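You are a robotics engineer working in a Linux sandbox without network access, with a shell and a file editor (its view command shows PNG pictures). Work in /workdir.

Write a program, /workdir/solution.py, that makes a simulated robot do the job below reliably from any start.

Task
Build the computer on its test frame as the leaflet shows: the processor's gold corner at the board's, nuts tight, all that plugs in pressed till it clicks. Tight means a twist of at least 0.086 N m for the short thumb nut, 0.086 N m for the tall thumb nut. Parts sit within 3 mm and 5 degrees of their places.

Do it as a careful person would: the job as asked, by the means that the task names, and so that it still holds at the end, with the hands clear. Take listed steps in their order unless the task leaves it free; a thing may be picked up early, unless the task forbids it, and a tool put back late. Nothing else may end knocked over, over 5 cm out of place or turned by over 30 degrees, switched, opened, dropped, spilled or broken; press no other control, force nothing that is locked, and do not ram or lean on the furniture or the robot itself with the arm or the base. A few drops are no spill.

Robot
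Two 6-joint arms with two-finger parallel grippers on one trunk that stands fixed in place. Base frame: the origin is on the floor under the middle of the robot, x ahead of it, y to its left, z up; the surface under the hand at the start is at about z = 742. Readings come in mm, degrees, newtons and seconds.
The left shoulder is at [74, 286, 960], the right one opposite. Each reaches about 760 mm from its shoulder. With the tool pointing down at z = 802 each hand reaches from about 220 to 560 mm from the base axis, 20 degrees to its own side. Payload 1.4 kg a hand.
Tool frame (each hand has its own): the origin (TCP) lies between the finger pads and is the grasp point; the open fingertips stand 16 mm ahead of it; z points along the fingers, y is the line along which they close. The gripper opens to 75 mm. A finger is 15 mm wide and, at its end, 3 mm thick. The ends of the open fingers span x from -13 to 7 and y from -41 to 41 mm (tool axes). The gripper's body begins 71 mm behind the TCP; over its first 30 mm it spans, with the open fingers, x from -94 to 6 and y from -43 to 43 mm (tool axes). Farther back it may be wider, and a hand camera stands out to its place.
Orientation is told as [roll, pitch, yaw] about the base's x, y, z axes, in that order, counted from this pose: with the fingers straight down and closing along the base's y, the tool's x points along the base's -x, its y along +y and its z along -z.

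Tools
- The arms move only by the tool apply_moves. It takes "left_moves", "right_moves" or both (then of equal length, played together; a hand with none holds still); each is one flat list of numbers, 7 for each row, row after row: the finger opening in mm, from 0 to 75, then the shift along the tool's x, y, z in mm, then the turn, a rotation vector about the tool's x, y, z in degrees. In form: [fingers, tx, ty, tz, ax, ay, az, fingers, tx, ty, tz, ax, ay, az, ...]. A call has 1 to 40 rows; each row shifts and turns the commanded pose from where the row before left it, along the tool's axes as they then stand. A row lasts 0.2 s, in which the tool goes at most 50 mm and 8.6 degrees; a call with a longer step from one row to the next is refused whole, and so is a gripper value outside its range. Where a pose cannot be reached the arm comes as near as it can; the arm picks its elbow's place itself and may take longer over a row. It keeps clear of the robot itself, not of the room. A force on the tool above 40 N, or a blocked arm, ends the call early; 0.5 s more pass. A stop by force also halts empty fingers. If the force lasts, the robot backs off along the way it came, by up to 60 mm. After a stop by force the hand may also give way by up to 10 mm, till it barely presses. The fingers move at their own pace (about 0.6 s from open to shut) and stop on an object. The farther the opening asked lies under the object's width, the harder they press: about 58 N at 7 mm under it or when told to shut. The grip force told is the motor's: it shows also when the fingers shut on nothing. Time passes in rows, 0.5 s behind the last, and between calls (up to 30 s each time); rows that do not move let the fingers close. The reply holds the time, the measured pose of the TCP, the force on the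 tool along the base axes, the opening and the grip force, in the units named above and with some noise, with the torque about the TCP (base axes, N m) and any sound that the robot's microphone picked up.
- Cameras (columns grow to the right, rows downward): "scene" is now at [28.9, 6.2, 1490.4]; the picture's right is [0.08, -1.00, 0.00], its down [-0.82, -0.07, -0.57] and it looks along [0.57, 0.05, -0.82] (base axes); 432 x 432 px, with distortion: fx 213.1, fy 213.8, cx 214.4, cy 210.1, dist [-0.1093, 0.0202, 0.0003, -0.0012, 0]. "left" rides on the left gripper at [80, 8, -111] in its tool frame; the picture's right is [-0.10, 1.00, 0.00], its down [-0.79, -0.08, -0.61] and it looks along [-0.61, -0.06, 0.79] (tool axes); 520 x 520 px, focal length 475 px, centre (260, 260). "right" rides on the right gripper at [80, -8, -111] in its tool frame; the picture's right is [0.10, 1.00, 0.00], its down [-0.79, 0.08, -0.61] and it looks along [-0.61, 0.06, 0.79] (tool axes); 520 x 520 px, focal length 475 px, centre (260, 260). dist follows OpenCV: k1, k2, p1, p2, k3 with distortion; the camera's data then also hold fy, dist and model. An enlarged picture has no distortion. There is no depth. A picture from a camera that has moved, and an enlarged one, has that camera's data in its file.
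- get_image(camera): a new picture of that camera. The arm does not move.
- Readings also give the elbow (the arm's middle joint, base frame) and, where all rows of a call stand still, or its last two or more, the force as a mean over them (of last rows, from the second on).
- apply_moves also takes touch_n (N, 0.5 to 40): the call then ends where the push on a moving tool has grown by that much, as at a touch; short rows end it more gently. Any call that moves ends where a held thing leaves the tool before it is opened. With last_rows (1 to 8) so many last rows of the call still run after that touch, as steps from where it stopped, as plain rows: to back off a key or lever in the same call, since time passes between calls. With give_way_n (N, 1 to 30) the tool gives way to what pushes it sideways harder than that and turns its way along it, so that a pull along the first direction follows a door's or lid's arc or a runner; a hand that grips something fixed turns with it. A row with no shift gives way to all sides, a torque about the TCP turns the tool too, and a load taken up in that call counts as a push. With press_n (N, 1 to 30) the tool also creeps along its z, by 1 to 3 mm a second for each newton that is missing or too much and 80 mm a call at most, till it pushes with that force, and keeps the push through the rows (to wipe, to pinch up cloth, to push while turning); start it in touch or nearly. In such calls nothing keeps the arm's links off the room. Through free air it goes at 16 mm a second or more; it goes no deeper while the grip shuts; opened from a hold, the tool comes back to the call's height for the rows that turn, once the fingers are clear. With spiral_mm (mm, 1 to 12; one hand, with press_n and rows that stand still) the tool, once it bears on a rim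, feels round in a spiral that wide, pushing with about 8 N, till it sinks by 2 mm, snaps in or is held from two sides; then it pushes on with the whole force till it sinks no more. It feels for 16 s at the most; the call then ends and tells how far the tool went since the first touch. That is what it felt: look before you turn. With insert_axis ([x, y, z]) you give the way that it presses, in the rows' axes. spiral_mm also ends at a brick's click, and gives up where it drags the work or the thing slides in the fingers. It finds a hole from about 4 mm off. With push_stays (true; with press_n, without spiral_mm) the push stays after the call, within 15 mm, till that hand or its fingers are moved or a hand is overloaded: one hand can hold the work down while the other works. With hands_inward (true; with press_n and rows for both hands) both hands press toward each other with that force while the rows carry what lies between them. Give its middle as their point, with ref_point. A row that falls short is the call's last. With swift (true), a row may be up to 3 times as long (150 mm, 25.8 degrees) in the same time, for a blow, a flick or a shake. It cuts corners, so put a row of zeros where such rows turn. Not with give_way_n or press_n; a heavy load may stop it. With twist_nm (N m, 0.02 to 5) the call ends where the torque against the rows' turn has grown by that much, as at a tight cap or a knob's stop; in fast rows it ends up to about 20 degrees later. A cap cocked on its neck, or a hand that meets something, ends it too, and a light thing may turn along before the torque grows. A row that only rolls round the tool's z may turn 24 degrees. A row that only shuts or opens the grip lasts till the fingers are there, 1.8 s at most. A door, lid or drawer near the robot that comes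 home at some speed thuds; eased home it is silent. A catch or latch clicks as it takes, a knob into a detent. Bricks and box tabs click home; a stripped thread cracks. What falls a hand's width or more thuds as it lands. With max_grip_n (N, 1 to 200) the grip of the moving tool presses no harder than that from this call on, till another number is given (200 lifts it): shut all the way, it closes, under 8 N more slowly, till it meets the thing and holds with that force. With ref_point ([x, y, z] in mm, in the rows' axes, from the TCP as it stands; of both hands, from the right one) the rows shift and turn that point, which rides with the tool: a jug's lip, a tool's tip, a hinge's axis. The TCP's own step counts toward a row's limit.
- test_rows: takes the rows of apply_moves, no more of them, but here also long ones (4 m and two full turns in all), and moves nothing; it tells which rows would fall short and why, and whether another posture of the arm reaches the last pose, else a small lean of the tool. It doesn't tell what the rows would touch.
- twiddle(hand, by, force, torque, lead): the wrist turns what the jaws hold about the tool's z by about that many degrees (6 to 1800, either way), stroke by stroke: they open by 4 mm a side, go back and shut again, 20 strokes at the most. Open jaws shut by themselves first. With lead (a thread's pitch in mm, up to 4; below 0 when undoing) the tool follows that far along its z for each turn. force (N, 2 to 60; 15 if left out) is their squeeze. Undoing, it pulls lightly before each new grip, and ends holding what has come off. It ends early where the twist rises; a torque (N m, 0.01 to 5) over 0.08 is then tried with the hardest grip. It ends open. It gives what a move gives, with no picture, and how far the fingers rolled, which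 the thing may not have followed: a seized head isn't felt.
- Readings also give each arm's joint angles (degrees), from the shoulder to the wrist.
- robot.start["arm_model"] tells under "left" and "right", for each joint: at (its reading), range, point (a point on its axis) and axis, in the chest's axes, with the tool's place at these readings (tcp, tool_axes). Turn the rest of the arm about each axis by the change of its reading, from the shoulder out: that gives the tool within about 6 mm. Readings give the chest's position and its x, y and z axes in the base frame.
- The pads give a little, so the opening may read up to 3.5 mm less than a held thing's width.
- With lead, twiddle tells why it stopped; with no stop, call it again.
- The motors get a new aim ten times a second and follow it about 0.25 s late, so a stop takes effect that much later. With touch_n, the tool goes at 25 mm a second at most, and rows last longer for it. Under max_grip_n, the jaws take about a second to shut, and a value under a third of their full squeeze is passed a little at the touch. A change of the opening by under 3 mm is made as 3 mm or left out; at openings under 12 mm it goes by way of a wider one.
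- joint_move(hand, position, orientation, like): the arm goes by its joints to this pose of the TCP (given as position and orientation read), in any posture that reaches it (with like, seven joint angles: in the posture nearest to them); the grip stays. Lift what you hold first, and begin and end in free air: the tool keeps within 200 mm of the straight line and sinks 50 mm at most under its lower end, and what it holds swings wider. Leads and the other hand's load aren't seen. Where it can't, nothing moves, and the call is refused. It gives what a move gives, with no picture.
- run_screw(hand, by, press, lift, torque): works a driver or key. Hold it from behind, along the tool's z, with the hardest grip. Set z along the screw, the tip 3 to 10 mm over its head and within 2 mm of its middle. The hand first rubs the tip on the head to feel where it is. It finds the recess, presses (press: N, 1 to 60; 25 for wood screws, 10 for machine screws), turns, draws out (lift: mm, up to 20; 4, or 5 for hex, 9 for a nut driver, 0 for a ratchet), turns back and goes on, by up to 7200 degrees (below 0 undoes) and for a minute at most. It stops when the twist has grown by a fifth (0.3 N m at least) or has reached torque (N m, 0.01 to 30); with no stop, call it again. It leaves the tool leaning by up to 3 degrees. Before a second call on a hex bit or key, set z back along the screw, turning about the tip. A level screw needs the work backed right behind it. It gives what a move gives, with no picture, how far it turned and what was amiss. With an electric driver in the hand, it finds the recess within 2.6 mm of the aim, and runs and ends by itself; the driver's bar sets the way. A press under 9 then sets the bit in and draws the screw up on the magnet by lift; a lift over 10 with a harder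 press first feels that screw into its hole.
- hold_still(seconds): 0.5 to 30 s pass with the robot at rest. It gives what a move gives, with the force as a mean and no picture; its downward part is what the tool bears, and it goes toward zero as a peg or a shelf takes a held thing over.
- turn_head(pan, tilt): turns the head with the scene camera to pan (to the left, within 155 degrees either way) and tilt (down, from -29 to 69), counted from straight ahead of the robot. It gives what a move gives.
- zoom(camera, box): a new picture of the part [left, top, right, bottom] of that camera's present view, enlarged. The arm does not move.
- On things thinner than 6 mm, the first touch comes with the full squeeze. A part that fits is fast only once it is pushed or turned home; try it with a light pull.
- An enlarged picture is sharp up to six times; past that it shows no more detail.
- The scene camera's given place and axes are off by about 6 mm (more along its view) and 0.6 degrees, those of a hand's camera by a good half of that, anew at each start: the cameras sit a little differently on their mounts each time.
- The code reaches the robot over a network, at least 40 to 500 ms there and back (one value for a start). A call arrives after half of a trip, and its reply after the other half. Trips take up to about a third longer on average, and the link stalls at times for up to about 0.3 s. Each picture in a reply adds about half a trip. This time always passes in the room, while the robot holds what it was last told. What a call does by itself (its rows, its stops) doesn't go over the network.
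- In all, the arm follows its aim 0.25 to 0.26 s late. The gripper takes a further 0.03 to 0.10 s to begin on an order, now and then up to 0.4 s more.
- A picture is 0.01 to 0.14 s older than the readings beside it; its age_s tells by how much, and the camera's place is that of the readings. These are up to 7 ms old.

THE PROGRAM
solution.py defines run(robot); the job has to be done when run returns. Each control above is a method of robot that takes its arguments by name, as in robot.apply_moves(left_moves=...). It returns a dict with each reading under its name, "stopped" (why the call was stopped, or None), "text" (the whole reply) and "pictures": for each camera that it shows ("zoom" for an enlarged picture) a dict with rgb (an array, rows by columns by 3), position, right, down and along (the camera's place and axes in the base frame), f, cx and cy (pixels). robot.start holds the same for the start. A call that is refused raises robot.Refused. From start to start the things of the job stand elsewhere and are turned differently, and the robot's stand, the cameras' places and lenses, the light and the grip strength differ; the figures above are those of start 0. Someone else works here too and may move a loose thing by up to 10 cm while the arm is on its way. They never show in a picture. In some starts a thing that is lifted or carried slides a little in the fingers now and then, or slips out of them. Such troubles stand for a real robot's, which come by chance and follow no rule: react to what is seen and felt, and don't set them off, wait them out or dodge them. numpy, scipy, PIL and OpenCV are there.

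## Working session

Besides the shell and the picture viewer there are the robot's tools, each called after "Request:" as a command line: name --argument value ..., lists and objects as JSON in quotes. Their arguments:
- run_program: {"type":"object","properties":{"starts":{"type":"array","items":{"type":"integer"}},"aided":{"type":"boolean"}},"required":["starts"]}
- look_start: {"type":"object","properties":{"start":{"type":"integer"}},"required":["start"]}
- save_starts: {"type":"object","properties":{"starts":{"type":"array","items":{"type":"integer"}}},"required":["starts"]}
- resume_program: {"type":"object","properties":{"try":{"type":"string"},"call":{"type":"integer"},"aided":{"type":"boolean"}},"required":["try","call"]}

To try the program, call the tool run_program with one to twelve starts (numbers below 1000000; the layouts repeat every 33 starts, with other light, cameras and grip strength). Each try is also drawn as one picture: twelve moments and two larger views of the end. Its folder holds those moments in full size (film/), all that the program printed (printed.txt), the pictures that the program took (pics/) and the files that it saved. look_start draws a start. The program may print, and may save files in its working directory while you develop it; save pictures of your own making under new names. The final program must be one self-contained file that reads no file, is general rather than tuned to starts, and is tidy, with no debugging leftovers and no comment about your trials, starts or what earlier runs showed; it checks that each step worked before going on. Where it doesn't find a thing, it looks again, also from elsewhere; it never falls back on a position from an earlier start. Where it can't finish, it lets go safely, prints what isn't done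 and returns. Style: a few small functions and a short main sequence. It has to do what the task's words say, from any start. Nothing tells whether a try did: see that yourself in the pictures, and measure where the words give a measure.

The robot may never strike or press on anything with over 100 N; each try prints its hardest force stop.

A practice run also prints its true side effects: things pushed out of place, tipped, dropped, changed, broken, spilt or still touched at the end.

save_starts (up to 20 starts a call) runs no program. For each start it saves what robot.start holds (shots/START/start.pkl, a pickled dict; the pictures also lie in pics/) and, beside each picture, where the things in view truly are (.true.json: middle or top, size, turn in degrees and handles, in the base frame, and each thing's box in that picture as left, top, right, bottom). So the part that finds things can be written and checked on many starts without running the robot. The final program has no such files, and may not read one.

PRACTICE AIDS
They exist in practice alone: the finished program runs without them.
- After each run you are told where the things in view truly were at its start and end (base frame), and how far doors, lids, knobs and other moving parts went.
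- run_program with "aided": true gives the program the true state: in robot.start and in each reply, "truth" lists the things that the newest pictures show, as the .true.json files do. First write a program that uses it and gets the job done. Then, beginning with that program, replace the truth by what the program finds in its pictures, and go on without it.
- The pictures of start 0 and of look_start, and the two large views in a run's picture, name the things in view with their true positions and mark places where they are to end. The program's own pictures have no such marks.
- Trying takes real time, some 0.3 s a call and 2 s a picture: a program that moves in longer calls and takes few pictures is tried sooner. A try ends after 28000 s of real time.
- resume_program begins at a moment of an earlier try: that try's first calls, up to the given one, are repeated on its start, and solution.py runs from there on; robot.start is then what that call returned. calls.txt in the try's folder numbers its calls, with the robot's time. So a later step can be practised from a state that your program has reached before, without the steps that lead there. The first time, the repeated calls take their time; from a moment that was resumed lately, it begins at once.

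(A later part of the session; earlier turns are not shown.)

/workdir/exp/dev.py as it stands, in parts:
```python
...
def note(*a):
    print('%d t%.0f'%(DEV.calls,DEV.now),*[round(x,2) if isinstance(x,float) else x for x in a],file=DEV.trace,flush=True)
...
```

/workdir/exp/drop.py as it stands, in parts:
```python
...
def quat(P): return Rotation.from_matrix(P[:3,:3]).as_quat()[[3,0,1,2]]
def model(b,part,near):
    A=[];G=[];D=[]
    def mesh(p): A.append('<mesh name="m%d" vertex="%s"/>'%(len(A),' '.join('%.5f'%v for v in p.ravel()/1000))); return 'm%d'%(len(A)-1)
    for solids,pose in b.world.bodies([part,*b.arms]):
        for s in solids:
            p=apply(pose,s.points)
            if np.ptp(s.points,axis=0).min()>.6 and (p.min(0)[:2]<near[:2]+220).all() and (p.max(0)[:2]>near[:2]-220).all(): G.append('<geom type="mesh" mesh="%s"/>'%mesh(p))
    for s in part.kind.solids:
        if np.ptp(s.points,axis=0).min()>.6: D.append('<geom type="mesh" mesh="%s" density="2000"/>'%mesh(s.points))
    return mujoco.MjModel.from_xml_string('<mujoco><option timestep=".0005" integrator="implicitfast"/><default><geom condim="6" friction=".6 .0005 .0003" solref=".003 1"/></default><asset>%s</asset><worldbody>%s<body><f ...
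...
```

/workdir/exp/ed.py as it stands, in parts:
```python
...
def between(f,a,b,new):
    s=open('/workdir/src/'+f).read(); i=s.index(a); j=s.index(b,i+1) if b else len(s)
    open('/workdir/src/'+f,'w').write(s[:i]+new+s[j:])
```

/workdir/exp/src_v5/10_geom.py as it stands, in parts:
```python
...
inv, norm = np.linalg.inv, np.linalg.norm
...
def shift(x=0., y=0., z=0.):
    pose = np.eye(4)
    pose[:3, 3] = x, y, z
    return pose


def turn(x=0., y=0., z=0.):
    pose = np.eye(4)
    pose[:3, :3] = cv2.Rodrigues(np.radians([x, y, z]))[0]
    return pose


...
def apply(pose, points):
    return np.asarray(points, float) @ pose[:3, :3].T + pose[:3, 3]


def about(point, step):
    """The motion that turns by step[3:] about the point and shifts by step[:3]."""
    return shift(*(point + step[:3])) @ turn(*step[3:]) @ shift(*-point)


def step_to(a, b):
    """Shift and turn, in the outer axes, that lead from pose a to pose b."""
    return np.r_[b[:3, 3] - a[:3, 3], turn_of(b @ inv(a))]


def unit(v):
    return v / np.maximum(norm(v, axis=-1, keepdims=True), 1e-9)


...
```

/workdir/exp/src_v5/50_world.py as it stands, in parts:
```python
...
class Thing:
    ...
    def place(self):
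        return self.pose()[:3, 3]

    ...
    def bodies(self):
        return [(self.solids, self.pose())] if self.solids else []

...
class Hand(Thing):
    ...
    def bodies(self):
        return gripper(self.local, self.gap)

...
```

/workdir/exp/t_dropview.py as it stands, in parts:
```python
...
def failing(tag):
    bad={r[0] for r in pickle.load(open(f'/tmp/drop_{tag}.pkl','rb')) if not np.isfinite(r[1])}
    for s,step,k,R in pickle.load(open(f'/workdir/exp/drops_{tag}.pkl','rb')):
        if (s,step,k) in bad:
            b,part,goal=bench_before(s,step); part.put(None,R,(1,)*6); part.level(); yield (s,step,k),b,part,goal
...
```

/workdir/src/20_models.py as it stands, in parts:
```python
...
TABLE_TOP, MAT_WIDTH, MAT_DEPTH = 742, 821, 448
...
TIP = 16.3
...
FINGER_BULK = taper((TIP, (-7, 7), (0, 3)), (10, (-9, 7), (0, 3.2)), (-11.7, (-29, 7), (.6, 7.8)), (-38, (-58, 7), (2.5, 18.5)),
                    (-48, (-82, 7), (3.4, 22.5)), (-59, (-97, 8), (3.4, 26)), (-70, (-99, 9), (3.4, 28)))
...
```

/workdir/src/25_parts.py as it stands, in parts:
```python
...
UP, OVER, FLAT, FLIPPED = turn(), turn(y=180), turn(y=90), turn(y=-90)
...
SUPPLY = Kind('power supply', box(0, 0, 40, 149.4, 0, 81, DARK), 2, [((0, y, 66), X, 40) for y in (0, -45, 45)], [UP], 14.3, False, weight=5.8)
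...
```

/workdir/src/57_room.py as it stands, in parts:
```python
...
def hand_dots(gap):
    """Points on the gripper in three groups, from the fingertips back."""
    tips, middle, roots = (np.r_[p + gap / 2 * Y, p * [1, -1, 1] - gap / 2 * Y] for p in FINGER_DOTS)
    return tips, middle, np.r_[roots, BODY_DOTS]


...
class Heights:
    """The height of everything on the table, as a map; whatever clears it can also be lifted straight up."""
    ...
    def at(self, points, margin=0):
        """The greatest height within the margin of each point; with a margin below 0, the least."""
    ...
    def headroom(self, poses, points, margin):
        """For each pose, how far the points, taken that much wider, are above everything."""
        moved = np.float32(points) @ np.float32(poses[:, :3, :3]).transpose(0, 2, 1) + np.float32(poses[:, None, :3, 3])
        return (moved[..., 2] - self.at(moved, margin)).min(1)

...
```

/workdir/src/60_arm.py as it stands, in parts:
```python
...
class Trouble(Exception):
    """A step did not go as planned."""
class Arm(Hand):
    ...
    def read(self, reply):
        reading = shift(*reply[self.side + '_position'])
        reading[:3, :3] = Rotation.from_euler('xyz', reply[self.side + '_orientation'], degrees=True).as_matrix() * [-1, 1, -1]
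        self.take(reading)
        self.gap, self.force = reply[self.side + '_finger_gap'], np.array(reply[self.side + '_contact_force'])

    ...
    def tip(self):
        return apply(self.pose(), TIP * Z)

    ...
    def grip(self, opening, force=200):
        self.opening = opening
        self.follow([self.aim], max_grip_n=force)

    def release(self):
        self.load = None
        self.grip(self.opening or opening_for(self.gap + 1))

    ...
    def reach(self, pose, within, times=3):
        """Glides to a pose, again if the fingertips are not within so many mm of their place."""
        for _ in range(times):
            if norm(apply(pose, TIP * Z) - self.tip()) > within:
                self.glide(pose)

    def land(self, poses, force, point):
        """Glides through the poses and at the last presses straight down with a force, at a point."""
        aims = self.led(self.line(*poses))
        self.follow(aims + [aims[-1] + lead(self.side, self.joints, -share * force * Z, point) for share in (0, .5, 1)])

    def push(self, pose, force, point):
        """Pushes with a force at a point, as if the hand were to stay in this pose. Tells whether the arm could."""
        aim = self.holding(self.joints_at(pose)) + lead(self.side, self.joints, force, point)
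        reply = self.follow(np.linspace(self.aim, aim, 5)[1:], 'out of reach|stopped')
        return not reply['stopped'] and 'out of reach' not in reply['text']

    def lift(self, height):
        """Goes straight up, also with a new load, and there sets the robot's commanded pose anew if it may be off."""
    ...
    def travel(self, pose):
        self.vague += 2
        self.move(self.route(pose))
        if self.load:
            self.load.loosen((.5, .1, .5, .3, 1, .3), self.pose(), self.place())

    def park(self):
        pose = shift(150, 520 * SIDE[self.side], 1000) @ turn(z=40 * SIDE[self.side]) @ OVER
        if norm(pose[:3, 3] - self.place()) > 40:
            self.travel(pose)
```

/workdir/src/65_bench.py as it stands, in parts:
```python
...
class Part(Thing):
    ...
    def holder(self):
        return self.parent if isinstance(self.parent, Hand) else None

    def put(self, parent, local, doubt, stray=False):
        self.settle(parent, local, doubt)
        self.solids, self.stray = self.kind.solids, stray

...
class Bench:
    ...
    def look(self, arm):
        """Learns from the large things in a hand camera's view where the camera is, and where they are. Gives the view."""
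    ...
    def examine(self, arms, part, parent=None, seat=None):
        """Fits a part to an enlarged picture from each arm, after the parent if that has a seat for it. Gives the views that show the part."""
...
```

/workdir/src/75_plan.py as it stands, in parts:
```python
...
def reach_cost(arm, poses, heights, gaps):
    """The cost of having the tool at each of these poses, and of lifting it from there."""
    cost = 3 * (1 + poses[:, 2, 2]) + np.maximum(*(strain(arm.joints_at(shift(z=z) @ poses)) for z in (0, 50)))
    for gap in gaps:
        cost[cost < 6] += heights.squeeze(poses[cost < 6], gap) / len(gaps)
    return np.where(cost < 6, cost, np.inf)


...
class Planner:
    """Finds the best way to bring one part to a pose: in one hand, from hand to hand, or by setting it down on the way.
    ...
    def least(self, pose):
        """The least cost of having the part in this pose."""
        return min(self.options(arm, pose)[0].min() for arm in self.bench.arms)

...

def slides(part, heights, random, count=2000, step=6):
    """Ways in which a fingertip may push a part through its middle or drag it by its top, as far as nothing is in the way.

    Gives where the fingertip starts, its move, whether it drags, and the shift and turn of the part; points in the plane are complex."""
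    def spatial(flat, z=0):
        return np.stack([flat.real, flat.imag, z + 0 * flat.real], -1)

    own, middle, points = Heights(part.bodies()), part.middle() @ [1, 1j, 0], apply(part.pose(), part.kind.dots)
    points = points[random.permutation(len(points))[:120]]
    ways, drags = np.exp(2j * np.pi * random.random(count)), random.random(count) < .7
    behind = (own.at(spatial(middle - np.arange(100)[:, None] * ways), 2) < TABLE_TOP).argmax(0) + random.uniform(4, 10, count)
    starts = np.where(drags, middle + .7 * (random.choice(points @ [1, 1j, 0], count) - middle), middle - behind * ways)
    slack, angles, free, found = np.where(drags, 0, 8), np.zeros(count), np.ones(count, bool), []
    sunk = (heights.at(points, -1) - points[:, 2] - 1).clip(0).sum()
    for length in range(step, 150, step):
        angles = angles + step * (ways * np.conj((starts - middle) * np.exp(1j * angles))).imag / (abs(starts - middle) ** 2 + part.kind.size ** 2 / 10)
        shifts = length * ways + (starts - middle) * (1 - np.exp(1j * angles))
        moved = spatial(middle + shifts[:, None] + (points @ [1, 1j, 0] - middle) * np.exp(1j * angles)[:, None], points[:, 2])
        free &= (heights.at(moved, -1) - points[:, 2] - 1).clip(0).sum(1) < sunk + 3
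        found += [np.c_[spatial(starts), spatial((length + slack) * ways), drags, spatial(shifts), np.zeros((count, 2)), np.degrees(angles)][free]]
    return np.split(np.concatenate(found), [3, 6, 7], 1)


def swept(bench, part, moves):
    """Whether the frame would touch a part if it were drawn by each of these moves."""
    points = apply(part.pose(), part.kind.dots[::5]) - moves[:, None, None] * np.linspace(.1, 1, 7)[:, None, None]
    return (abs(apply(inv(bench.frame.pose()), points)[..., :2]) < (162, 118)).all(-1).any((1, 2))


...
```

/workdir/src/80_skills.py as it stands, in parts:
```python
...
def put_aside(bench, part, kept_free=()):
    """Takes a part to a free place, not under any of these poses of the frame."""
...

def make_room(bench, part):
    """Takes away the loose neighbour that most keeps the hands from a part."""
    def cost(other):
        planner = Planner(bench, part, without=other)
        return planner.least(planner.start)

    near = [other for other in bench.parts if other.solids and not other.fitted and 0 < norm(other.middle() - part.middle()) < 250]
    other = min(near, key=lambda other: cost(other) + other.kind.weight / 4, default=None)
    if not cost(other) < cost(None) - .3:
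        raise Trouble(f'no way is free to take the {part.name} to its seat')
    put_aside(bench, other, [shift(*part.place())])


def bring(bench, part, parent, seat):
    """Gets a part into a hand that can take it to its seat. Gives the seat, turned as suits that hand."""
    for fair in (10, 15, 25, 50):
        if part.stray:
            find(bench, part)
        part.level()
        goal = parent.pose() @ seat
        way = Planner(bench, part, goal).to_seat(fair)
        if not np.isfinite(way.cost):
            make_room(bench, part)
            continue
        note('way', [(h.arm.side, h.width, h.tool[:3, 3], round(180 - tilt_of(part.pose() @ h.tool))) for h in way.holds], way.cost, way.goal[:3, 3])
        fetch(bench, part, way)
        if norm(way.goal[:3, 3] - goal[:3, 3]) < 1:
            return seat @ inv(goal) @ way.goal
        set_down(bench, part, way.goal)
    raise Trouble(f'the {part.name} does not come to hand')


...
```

```bash
cd /workdir && cat > /tmp/e.py <<'EOF'
exec(open('exp/ed.py').read())
between('75_plan.py',"def slides(","def swept(",'''def slides(bench, part, heights, random, count=2000, step=6):
    """Ways in which a fingertip may push a part through its middle or drag it by its top, as far as nothing is in the way.

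    Gives for each where the fingertip starts, its move, whether it drags, the part's shift and turn, and a cost for where it ends."""
    def spatial(flat, z=0):
        return np.stack([flat.real, flat.imag, z + 0 * flat.real], -1)

    points = random.permutation(apply(part.pose(), part.kind.dots))[:120]
    middle, spokes = part.middle() @ [1, 1j, 0], (points - part.middle()) @ [1, 1j, 0]
    ways, drags = np.exp(2j * np.pi * random.random(count)), random.random(count) < .7
    behind = (Heights(part.bodies()).at(spatial(middle - np.arange(100)[:, None] * ways), 2) < TABLE_TOP).argmax(0)
    grips = np.where(drags, .7 * random.choice(spokes, count), -(behind + random.uniform(4, 10, count)) * ways)
    angles, free, found = np.zeros(count), np.ones(count, bool), []
    sunk = (heights.at(points, -1) - points[:, 2] - 1).clip(0).sum()
    for length in range(step, 150, step):
        angles = angles + step * (ways * np.conj(grips * np.exp(1j * angles))).imag / (abs(grips) ** 2 + part.kind.size ** 2 / 10)
        shifts = length * ways + grips * (1 - np.exp(1j * angles))
        moved = spatial(middle + shifts[:, None] + spokes * np.exp(1j * angles)[:, None], points[:, 2])
        ground, ends = heights.at(moved, -1), spatial(middle + shifts)
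        inside = apply(inv(bench.table.pose()), ends)[:, :2] / (MAT_DEPTH, -MAT_WIDTH)
        free &= ((ground - points[:, 2] - 1).clip(0).sum(1) < sunk + 3) & (abs(inside - .5) < np.maximum(.46, abs(inside[0] - .5))).all(1)
        far = np.min([norm((ends - arm.shoulder)[:, :2], axis=1) for arm in bench.arms], 0)
        cost = (sum(heights.at(moved, margin) > ground.min(1, keepdims=True) + 3 for margin in (5, 12, 25)).mean(1) * 2
                + (far - 430).clip(0) / 50 + (240 - ends[:, 0]).clip(0) / 30 + length / 150 + 12 / length)
        found += [np.c_[spatial(middle + grips), spatial((length + 6 * ~drags) * ways), drags,
                        spatial(shifts), np.degrees(angles)[:, None] * Z, cost][free]]
    found = np.concatenate(found)
    return [np.split(row, [3, 6, 7, 13]) for row in found[np.argsort(found[:, -1] - random.gumbel(0, .4, len(found)))[:400]]]


def shove_for(bench, part):
    """The arm, the tool's pose, its move and the force with which shut fingertips best shove a part to where it can be taken, and that pose."""
    kind, planner, own, tips, found = part.kind, Planner(bench, part), Heights(part.bodies()), hand_dots(0)[0], []
    heights, pose, middle = planner.heights, part.pose(), part.middle()
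    up = pose[:3, :3] @ kind.ups[(kind.ups @ pose[2, :3]).argmax()]
    level = about(middle, np.r_[0 * Z, unit(np.cross(up, Z)) * np.degrees(np.arccos(min(up[2], 1)))]) @ pose
    tools = np.array([turn(z=yaw) @ turn(x=sway) @ turn(y=pitch) @ OVER @ shift(z=-TIP)
                      for yaw in range(0, 360, 30) for sway in (-25, 0, 25) for pitch in (-45, -25, 0, 20)])
    for start, move, drags, step, cost in slides(bench, part, heights, np.random.default_rng(bench.attempt)):
        poses = shift(*start) @ tools
        on_part = own.headroom(poses, tips, 0)
        on_rest = np.min([heights.headroom(shift(*share * move) @ poses, tips, 3) for share in np.linspace(0, 1, 16)], 0)
        poses[:, 2, 3] -= np.minimum(on_part, on_rest)
        bears = on_part < on_rest - .5 if drags else (on_part > on_rest) & (own.headroom(shift(*14 * unit(move)) @ poses, tips, 0) < -2)
        for arm in bench.arms if bears.any() else ():
            costs = np.max([reach_cost(arm, shift(*share * move + Z) @ poses[bears], heights, [0]) for share in (0, .5, 1)], 0)
            if np.isfinite(costs.min()):
                end = about(middle, step) @ level
                end = shift(z=-heights.headroom(end[None], kind.feet, -1)[0]) @ end
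                total = cost[0] / 2 + costs.min() / 2 + min(planner.least(end), 8) + drags[0] * (1 + 5 * (1 - up[2]))
                found.append((total, arm, poses[bears][costs.argmin()], move, 5 if drags else 1, end))
                break
        if len(found) == 25:
            break
    if not found:
        raise Trouble(f'no way is free to take the {part.name}')
    note('shove', min(f[0] for f in found), len(found))
    return min(found, key=lambda f: f[0])[1:]


''')
between('80_skills.py',"def make_room(","def bring(",'''def shove(bench, part):
    """Pushes or drags a part with shut fingertips to a freer place."""
    arm, pose, move, force, end = shove_for(bench, part)
    tool, arm.opening = inv(part.pose()) @ pose, 40
    arm.other().park()
    arm.travel(shift(z=45) @ pose)
    bench.look(arm)
    bench.examine([arm], part)
    arm.grip(0)
    start, part.stray = part.pose() @ tool, True
    arm.reach(shift(z=part.middle()[2] - apply(start, TIP * Z)[2] + 20) @ start, 2)
    arm.land([start], force, arm.tip())
    for share in np.linspace(0, 1, int(norm(move) / 15) + 2)[1:]:
        goal = shift(*share * move) @ start
        if not arm.push(goal, (1 + force / 2) * unit(move) - force * Z, arm.tip()) or norm(step_to(arm.pose(), goal)[:2]) > 25:
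            break
    part.local = about(part.middle(), share * step_to(part.pose(), end)) @ part.pose() if part.parent is None else part.local
    arm.push(arm.pose(), 0 * Z, arm.tip())
    arm.lift(45)
    arm.release()


def make_room(bench, part):
    """Takes away the loose neighbour that most keeps the hands from a part or, if that does not help, shoves the part."""
    def cost(other):
        planner = Planner(bench, part, without=other)
        return planner.least(planner.start)

    if part.holder():
        return put_aside(bench, part)
    near = [other for other in bench.parts if other.solids and not other.fitted and 0 < norm(other.middle() - part.middle()) < 250]
    other = min(near, key=lambda other: cost(other) + other.kind.weight / 4, default=None)
    if cost(other) < cost(None) - .3 and bench.attempt % 3 < 2:
        return put_aside(bench, other, [shift(*part.place())])
    shove(bench, part)


''')
EOF
python /tmp/e.py; cat > exp/t_shove.py <<'EOF'
__name__='y'
exec(open('/workdir/exp/t_dropview.py').read())
def model2(b,part,tool,mu):
    A=[];G=[];D=[];F=[]; near=part.middle()
    def mesh(p): A.append('<mesh name="m%d" vertex="%s"/>'%(len(A),' '.join('%.5f'%v for v in p.ravel()/1000))); return 'm%d'%(len(A)-1)
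    for solids,pose in b.world.bodies([part,*b.arms]):
        for s in solids:
            p=apply(pose,s.points)
            if np.ptp(s.points,axis=0).min()>.6 and (p.min(0)[:2]<near[:2]+260).all() and (p.max(0)[:2]>near[:2]-260).all(): G.append('<geom type="mesh" mesh="%s"/>'%mesh(p))
    for s in part.kind.solids:
        if np.ptp(s.points,axis=0).min()>.6: D.append('<geom type="mesh" mesh="%s" density="2000"/>'%mesh(s.points))
    for s in FINGER_BULK[:3]: F.append('<geom type="mesh" mesh="%s" mass=".1" friction="%f .002 .0003"/>'%(mesh(apply(tool,np.r_[s.points,s.points*[1,-1,1]])),mu))
    J=''.join('<joint type="slide" axis="%s" stiffness="200" damping="20"/>'%a for a in('1 0 0','0 1 0','0 0 1'))
    return mujoco.MjModel.from_xml_string('<mujoco><option timestep=".0005" integrator="implicitfast" cone="elliptic" impratio="5"/><default><geom condim="6" friction=".6 .0005 .0003" solref=".003 1"/></default><asset>%s</asset><worldbody>%s<body><freejoint/>%s</body><body gravcomp="1">%s%s</body></worldbody></mujoco>'%(''.join(A),''.join(G),''.join(D),J,''.join(F)))
def simulate(b,part,tool,move,force):
    m=model2(b,part,tool,1.); d=mujoco.MjData(m); P=part.pose(); d.qpos[:7]=np.r_[P[:3,3]/1000,quat(P)]; d.qpos[9]=.006
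    def go(a,c,n):
        for k in np.linspace(0,1,n): m.qpos_spring[7:]=(a*(1-k)+c*k)/1000; mujoco.mj_step(m,d,40)
    dn=-force*5*Z; fw=(force/2)*5*unit(move); go(6*Z,dn,25); go(dn,dn+fw+move,int(norm(move)*1.2)+10); e=d.qpos[7:]*1000; go(e,e+50*Z,50)
    R=shift(*d.qpos[:3]*1000); R[:3,:3]=Rotation.from_quat(d.qpos[[4,5,6,3]]).as_matrix(); return R
if len(sys.argv)>1 and sys.argv[1] in 'ab':
    ims=[]; good=tot=0
    for key,b,part,goal in failing(sys.argv[1]):
        if part.kind is SUPPLY or sys.argv[2:] and str(key[1]) not in sys.argv[2:]: continue
        log=[]; t=time.time(); mid=part.middle(); ok=False
        for b.attempt in range(5):
            P=Planner(b,part)
            if np.isfinite(P.least(P.start)): ok=True; break
            near=[o for o in b.parts if o.solids and not o.fitted and 0<norm(o.middle()-part.middle())<250]
            if b.attempt<2 and any(np.isfinite((Q:=Planner(b,part,without=o)).least(Q.start)) for o in near): log.append('room'); ok=True; break
            try: arm,tool,move,force,end=shove_for(b,part)
            except Trouble: log.append('none'); continue
            R=simulate(b,part,tool,move,force); got=apply(R,part.kind.middle)-part.middle()
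            log.append('%s%.0f/%.0f'%('pd'[force>1],norm(move),norm(got[:2])))
            if R[2,3]<720: log.append('FELL'); break
            part.put(None,R,(1,)*6); part.level()
        good+=ok; tot+=1; print(key,part.name,'OK' if ok else 'FAIL',*log,'%.0fs'%(time.time()-t),flush=True)
    print(good,'of',tot)
EOF
export OMP_NUM_THREADS=1 OPENBLAS_NUM_THREADS=1; (timeout 560 python exp/t_shove.py a > /tmp/da.txt 2>&1 & timeout 560 python exp/t_shove.py b > /tmp/db.txt 2>&1; wait); cat /tmp/da.txt /tmp/db.txt | sort -t, -k2n | cut -c1-120
```

```text
32 of 46
33 of 45
(19, 1, 2) short thumb nut OK p48/41 5s
(2, 1, 1) short thumb nut OK d18/10 d30/10 11s
(3, 1, 2) short thumb nut OK d60/16 9s
(2, 3, 1) processor OK room 4s
(2, 4, 2) beeper OK d96/0 p150/105 22s
(0, 5, 1) wireless card OK room 2s
(0, 5, 2) wireless card OK room 0s
(1, 5, 2) wireless card OK room 2s
(14, 5, 2) wireless card FAIL p60/46 p48/45 p18/5 p30/22 p24/10 11s
(19, 5, 2) wireless card OK p120/26 3s
(2, 5, 2) wireless card OK p78/63 3s
(3, 5, 0) wireless card OK room 0s
(3, 5, 2) wireless card OK d126/18 p150/8 p102/94 d90/67 10s
(4, 5, 0) wireless card OK room 0s
(4, 5, 1) wireless card OK room 0s
(8, 5, 0) wireless card OK room 0s
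(14, 6, 0) coin cell OK room 1s
(18, 6, 2) coin cell OK p60/51 3s
(19, 6, 1) coin cell OK p78/70 3s
(19, 6, 2) coin cell FAIL p96/10 d90/1 none none none 36s
(2, 6, 0) coin cell OK d144/16 3s
(2, 6, 2) coin cell OK p54/46 d120/117 8s
(4, 6, 0) coin cell OK d30/28 room 3s
(6, 6, 1) coin cell OK d96/91 3s
(0, 7, 0) memory module OK d138/126 d96/5 p42/18 p30/25 15s
(0, 7, 2) memory module OK p144/125 d78/1 p42/32 8s
(1, 7, 1) memory module OK p36/32 p18/11 9s
(14, 7, 2) memory module OK p126/112 4s
(18, 7, 1) memory module FAIL p36/16 p66/57 d78/2 d60/9 d54/2 13s
(18, 7, 2) memory module OK p150/142 3s
(19, 7, 0) memory module FAIL p102/85 p24/0 p24/10 p18/1 p24/0 15s
(8, 7, 0) memory module FAIL d36/25 d84/19 d36/20 d36/17 d30/22 13s
(0, 8, 1) memory module FAIL d54/35 p24/5 p24/0 d36/0 p24/0 14s
(0, 8, 2) memory module FAIL p24/12 p90/8 p72/64 p30/1 p24/4 15s
(1, 8, 0) memory module FAIL p60/49 p24/17 d36/2 d42/2 d42/1 13s
(1, 8, 2) memory module FAIL p78/1 p102/9 p72/5 p18/0 p60/52 15s
(14, 8, 0) memory module FAIL p42/0 p42/5 p36/0 p36/25 p18/0 13s
(18, 8, 2) memory module FAIL p36/8 d18/7 d12/1 d12/2 d12/3 15s
(2, 8, 2) memory module OK p66/14 p138/4 p132/50 12s
(3, 8, 0) memory module OK p102/5 p108/97 p36/21 10s
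(3, 8, 2) memory module OK d36/26 3s
(4, 8, 0) memory module FAIL p60/48 d54/5 d30/1 d18/8 d18/11 13s
(4, 8, 2) memory module OK p42/36 d54/34 d36/18 d96/7 11s
(8, 8, 0) memory module FAIL d54/1 p18/11 d30/14 d24/0 d18/8 16s
(8, 8, 2) memory module FAIL p150/88 p84/4 p84/40 p42/7 p30/0 17s
(19, 10, 2) tall thumb nut FAIL d30/1 d42/32 d24/17 d18/7 d138/11 56s
(2, 12, 0) cooler fan OK room 5s
(2, 12, 1) cooler fan OK room 0s
(1, 13, 1) graphics card OK p108/86 7s
(14, 13, 1) graphics card OK 0s
(19, 13, 0) graphics card OK p108/0 p102/22 6s
(19, 13, 1) graphics card OK p108/90 3s
(2, 13, 0) graphics card OK room 4s
(3, 13, 0) graphics card OK 0s
(3, 13, 1) graphics card OK room 0s
(4, 13, 2) graphics card OK p30/13 3s
(6, 13, 0) graphics card OK p120/2 p120/101 6s
(6, 13, 2) graphics card OK p90/78 3s
(8, 13, 0) graphics card OK 0s
(0, 15, 0) solid state drive OK room 2s
(0, 15, 1) solid state drive FAIL p60/0 p60/0 p60/0 p72/0 p78/0 16s
(0, 15, 2) solid state drive FAIL d30/21 d30/16 d54/36 d24/9 d36/20 12s
(1, 15, 0) solid state drive FAIL d48/4 d12/3 p108/1 d96/0 d108/7 15s
(1, 15, 2) solid state drive FAIL d72/10 d42/13 p72/2 p30/5 d24/14 16s
(14, 15, 0) solid state drive OK d138/3 d144/122 6s
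(14, 15, 1) solid state drive OK d144/10 d138/5 d144/20 8s
(19, 15, 1) solid state drive OK room 0s
(3, 15, 1) solid state drive FAIL d132/4 d84/0 d96/0 d102/0 d114/8 15s
(4, 15, 0) solid state drive OK room 0s
(4, 15, 1) solid state drive OK room 0s
(4, 15, 2) solid state drive OK room 0s
(8, 15, 0) solid state drive OK room 0s
(8, 15, 1) solid state drive OK d90/4 room 3s
(8, 15, 2) solid state drive FAIL d24/12 d24/12 d12/1 d18/7 d12/2 34s
(14, 16, 0) solid state drive OK d138/17 3s
(14, 16, 1) solid state drive OK p138/38 p150/82 p126/108 8s
(19, 16, 1) solid state drive OK p102/30 p90/23 6s
(3, 16, 0) solid state drive OK room 0s
(4, 16, 0) solid state drive FAIL d36/7 d36/1 d90/3 d84/2 d36/3 25s
(8, 16, 1) solid state drive FAIL d102/0 p78/37 p60/0 p60/0 p60/0 12s
(14, 17, 2) boot stick OK p36/16 d138/4 d144/9 d144/61 36s
(8, 17, 2) boot stick FAIL p18/5 none p12/2 d6/2 none 22s
(0, 18, 1) aerial OK room 3s
(1, 18, 0) aerial OK room 3s
(1, 18, 2) aerial OK d132/117 6s
(19, 18, 2) aerial OK p126/121 5s
(4, 18, 0) aerial OK room 0s
(8, 18, 1) aerial FAIL d12/2 d18/1 d96/2 d102/9 d30/4 19s
(1, 19, 2) aerial OK d42/5 4s
(3, 19, 2) aerial OK p144/139 5s
(4, 19, 1) aerial FAIL d24/17 d12/1 p30/25 p18/11 d12/2 23s
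```

```bash
cd /workdir && ls && wc -l src/*.py && ls exp | head -100 && ls -d runs/* 2>/dev/null | tail -5
```

```text
exp
mont.py
pics
runs
shots
solution.py
src
start0
   123 src/10_geom.py
    78 src/20_models.py
    86 src/25_parts.py
   204 src/30_vision.py
    56 src/40_kin.py
   230 src/50_world.py
   179 src/55_search.py
    74 src/57_room.py
   153 src/60_arm.py
   163 src/65_bench.py
    79 src/70_find.py
   312 src/75_plan.py
   325 src/80_skills.py
   148 src/85_fit.py
    73 src/90_main.py
  2283 total
ba.py
base.py
build.py
cases.pkl
cases.py
dev.py
drop.py
drops_a.pkl
drops_b.pkl
e1.py
e2.py
e3.py
e4.py
e5.py
e6.py
ed.py
fake.py
fing.pkl
fk.sh
ins
lay0.pkl
lay1.pkl
lay10.pkl
lay11.pkl
lay12.pkl
lay13.pkl
lay14.pkl
lay15.pkl
lay16.pkl
lay17.pkl
lay18.pkl
lay19.pkl
lay2.pkl
lay3.pkl
lay4.pkl
lay5.pkl
lay6.pkl
lay7.pkl
lay8.pkl
lay9.pkl
ltray.pkl
mkcal.py
mkcases.py
mod1.py
mod2.py
ms.py
mv.py
new0.pkl
new1.pkl
new10.pkl
new11.pkl
new2.pkl
new3.pkl
new4.pkl
new5.pkl
new6.pkl
new7.pkl
new8.pkl
new9.pkl
off.py
par.sh
pk.py
poses.pkl
probe_pts.pkl
r1.py
r2.py
r3.py
r4.py
r5.py
r6.py
r7.py
rp.py
rp_watch.py
rpall.sh
rs.py
rtray.pkl
scam.pkl
show.py
src_v1
src_v2
src_v3
src_v4
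src_v5
sum.py
t_cand.py
t_drop.py
t_dropview.py
t_fake.py
t_noway.py
t_plan.py
t_shove.py
t_spot.py
t_survey.py
t_survey.sh
te.py
tr.sh
tt.py
u.py
v.py
wt.py
runs/025_start2
runs/026_start0
runs/026_start1
runs/026_start2
runs/026_start3
```

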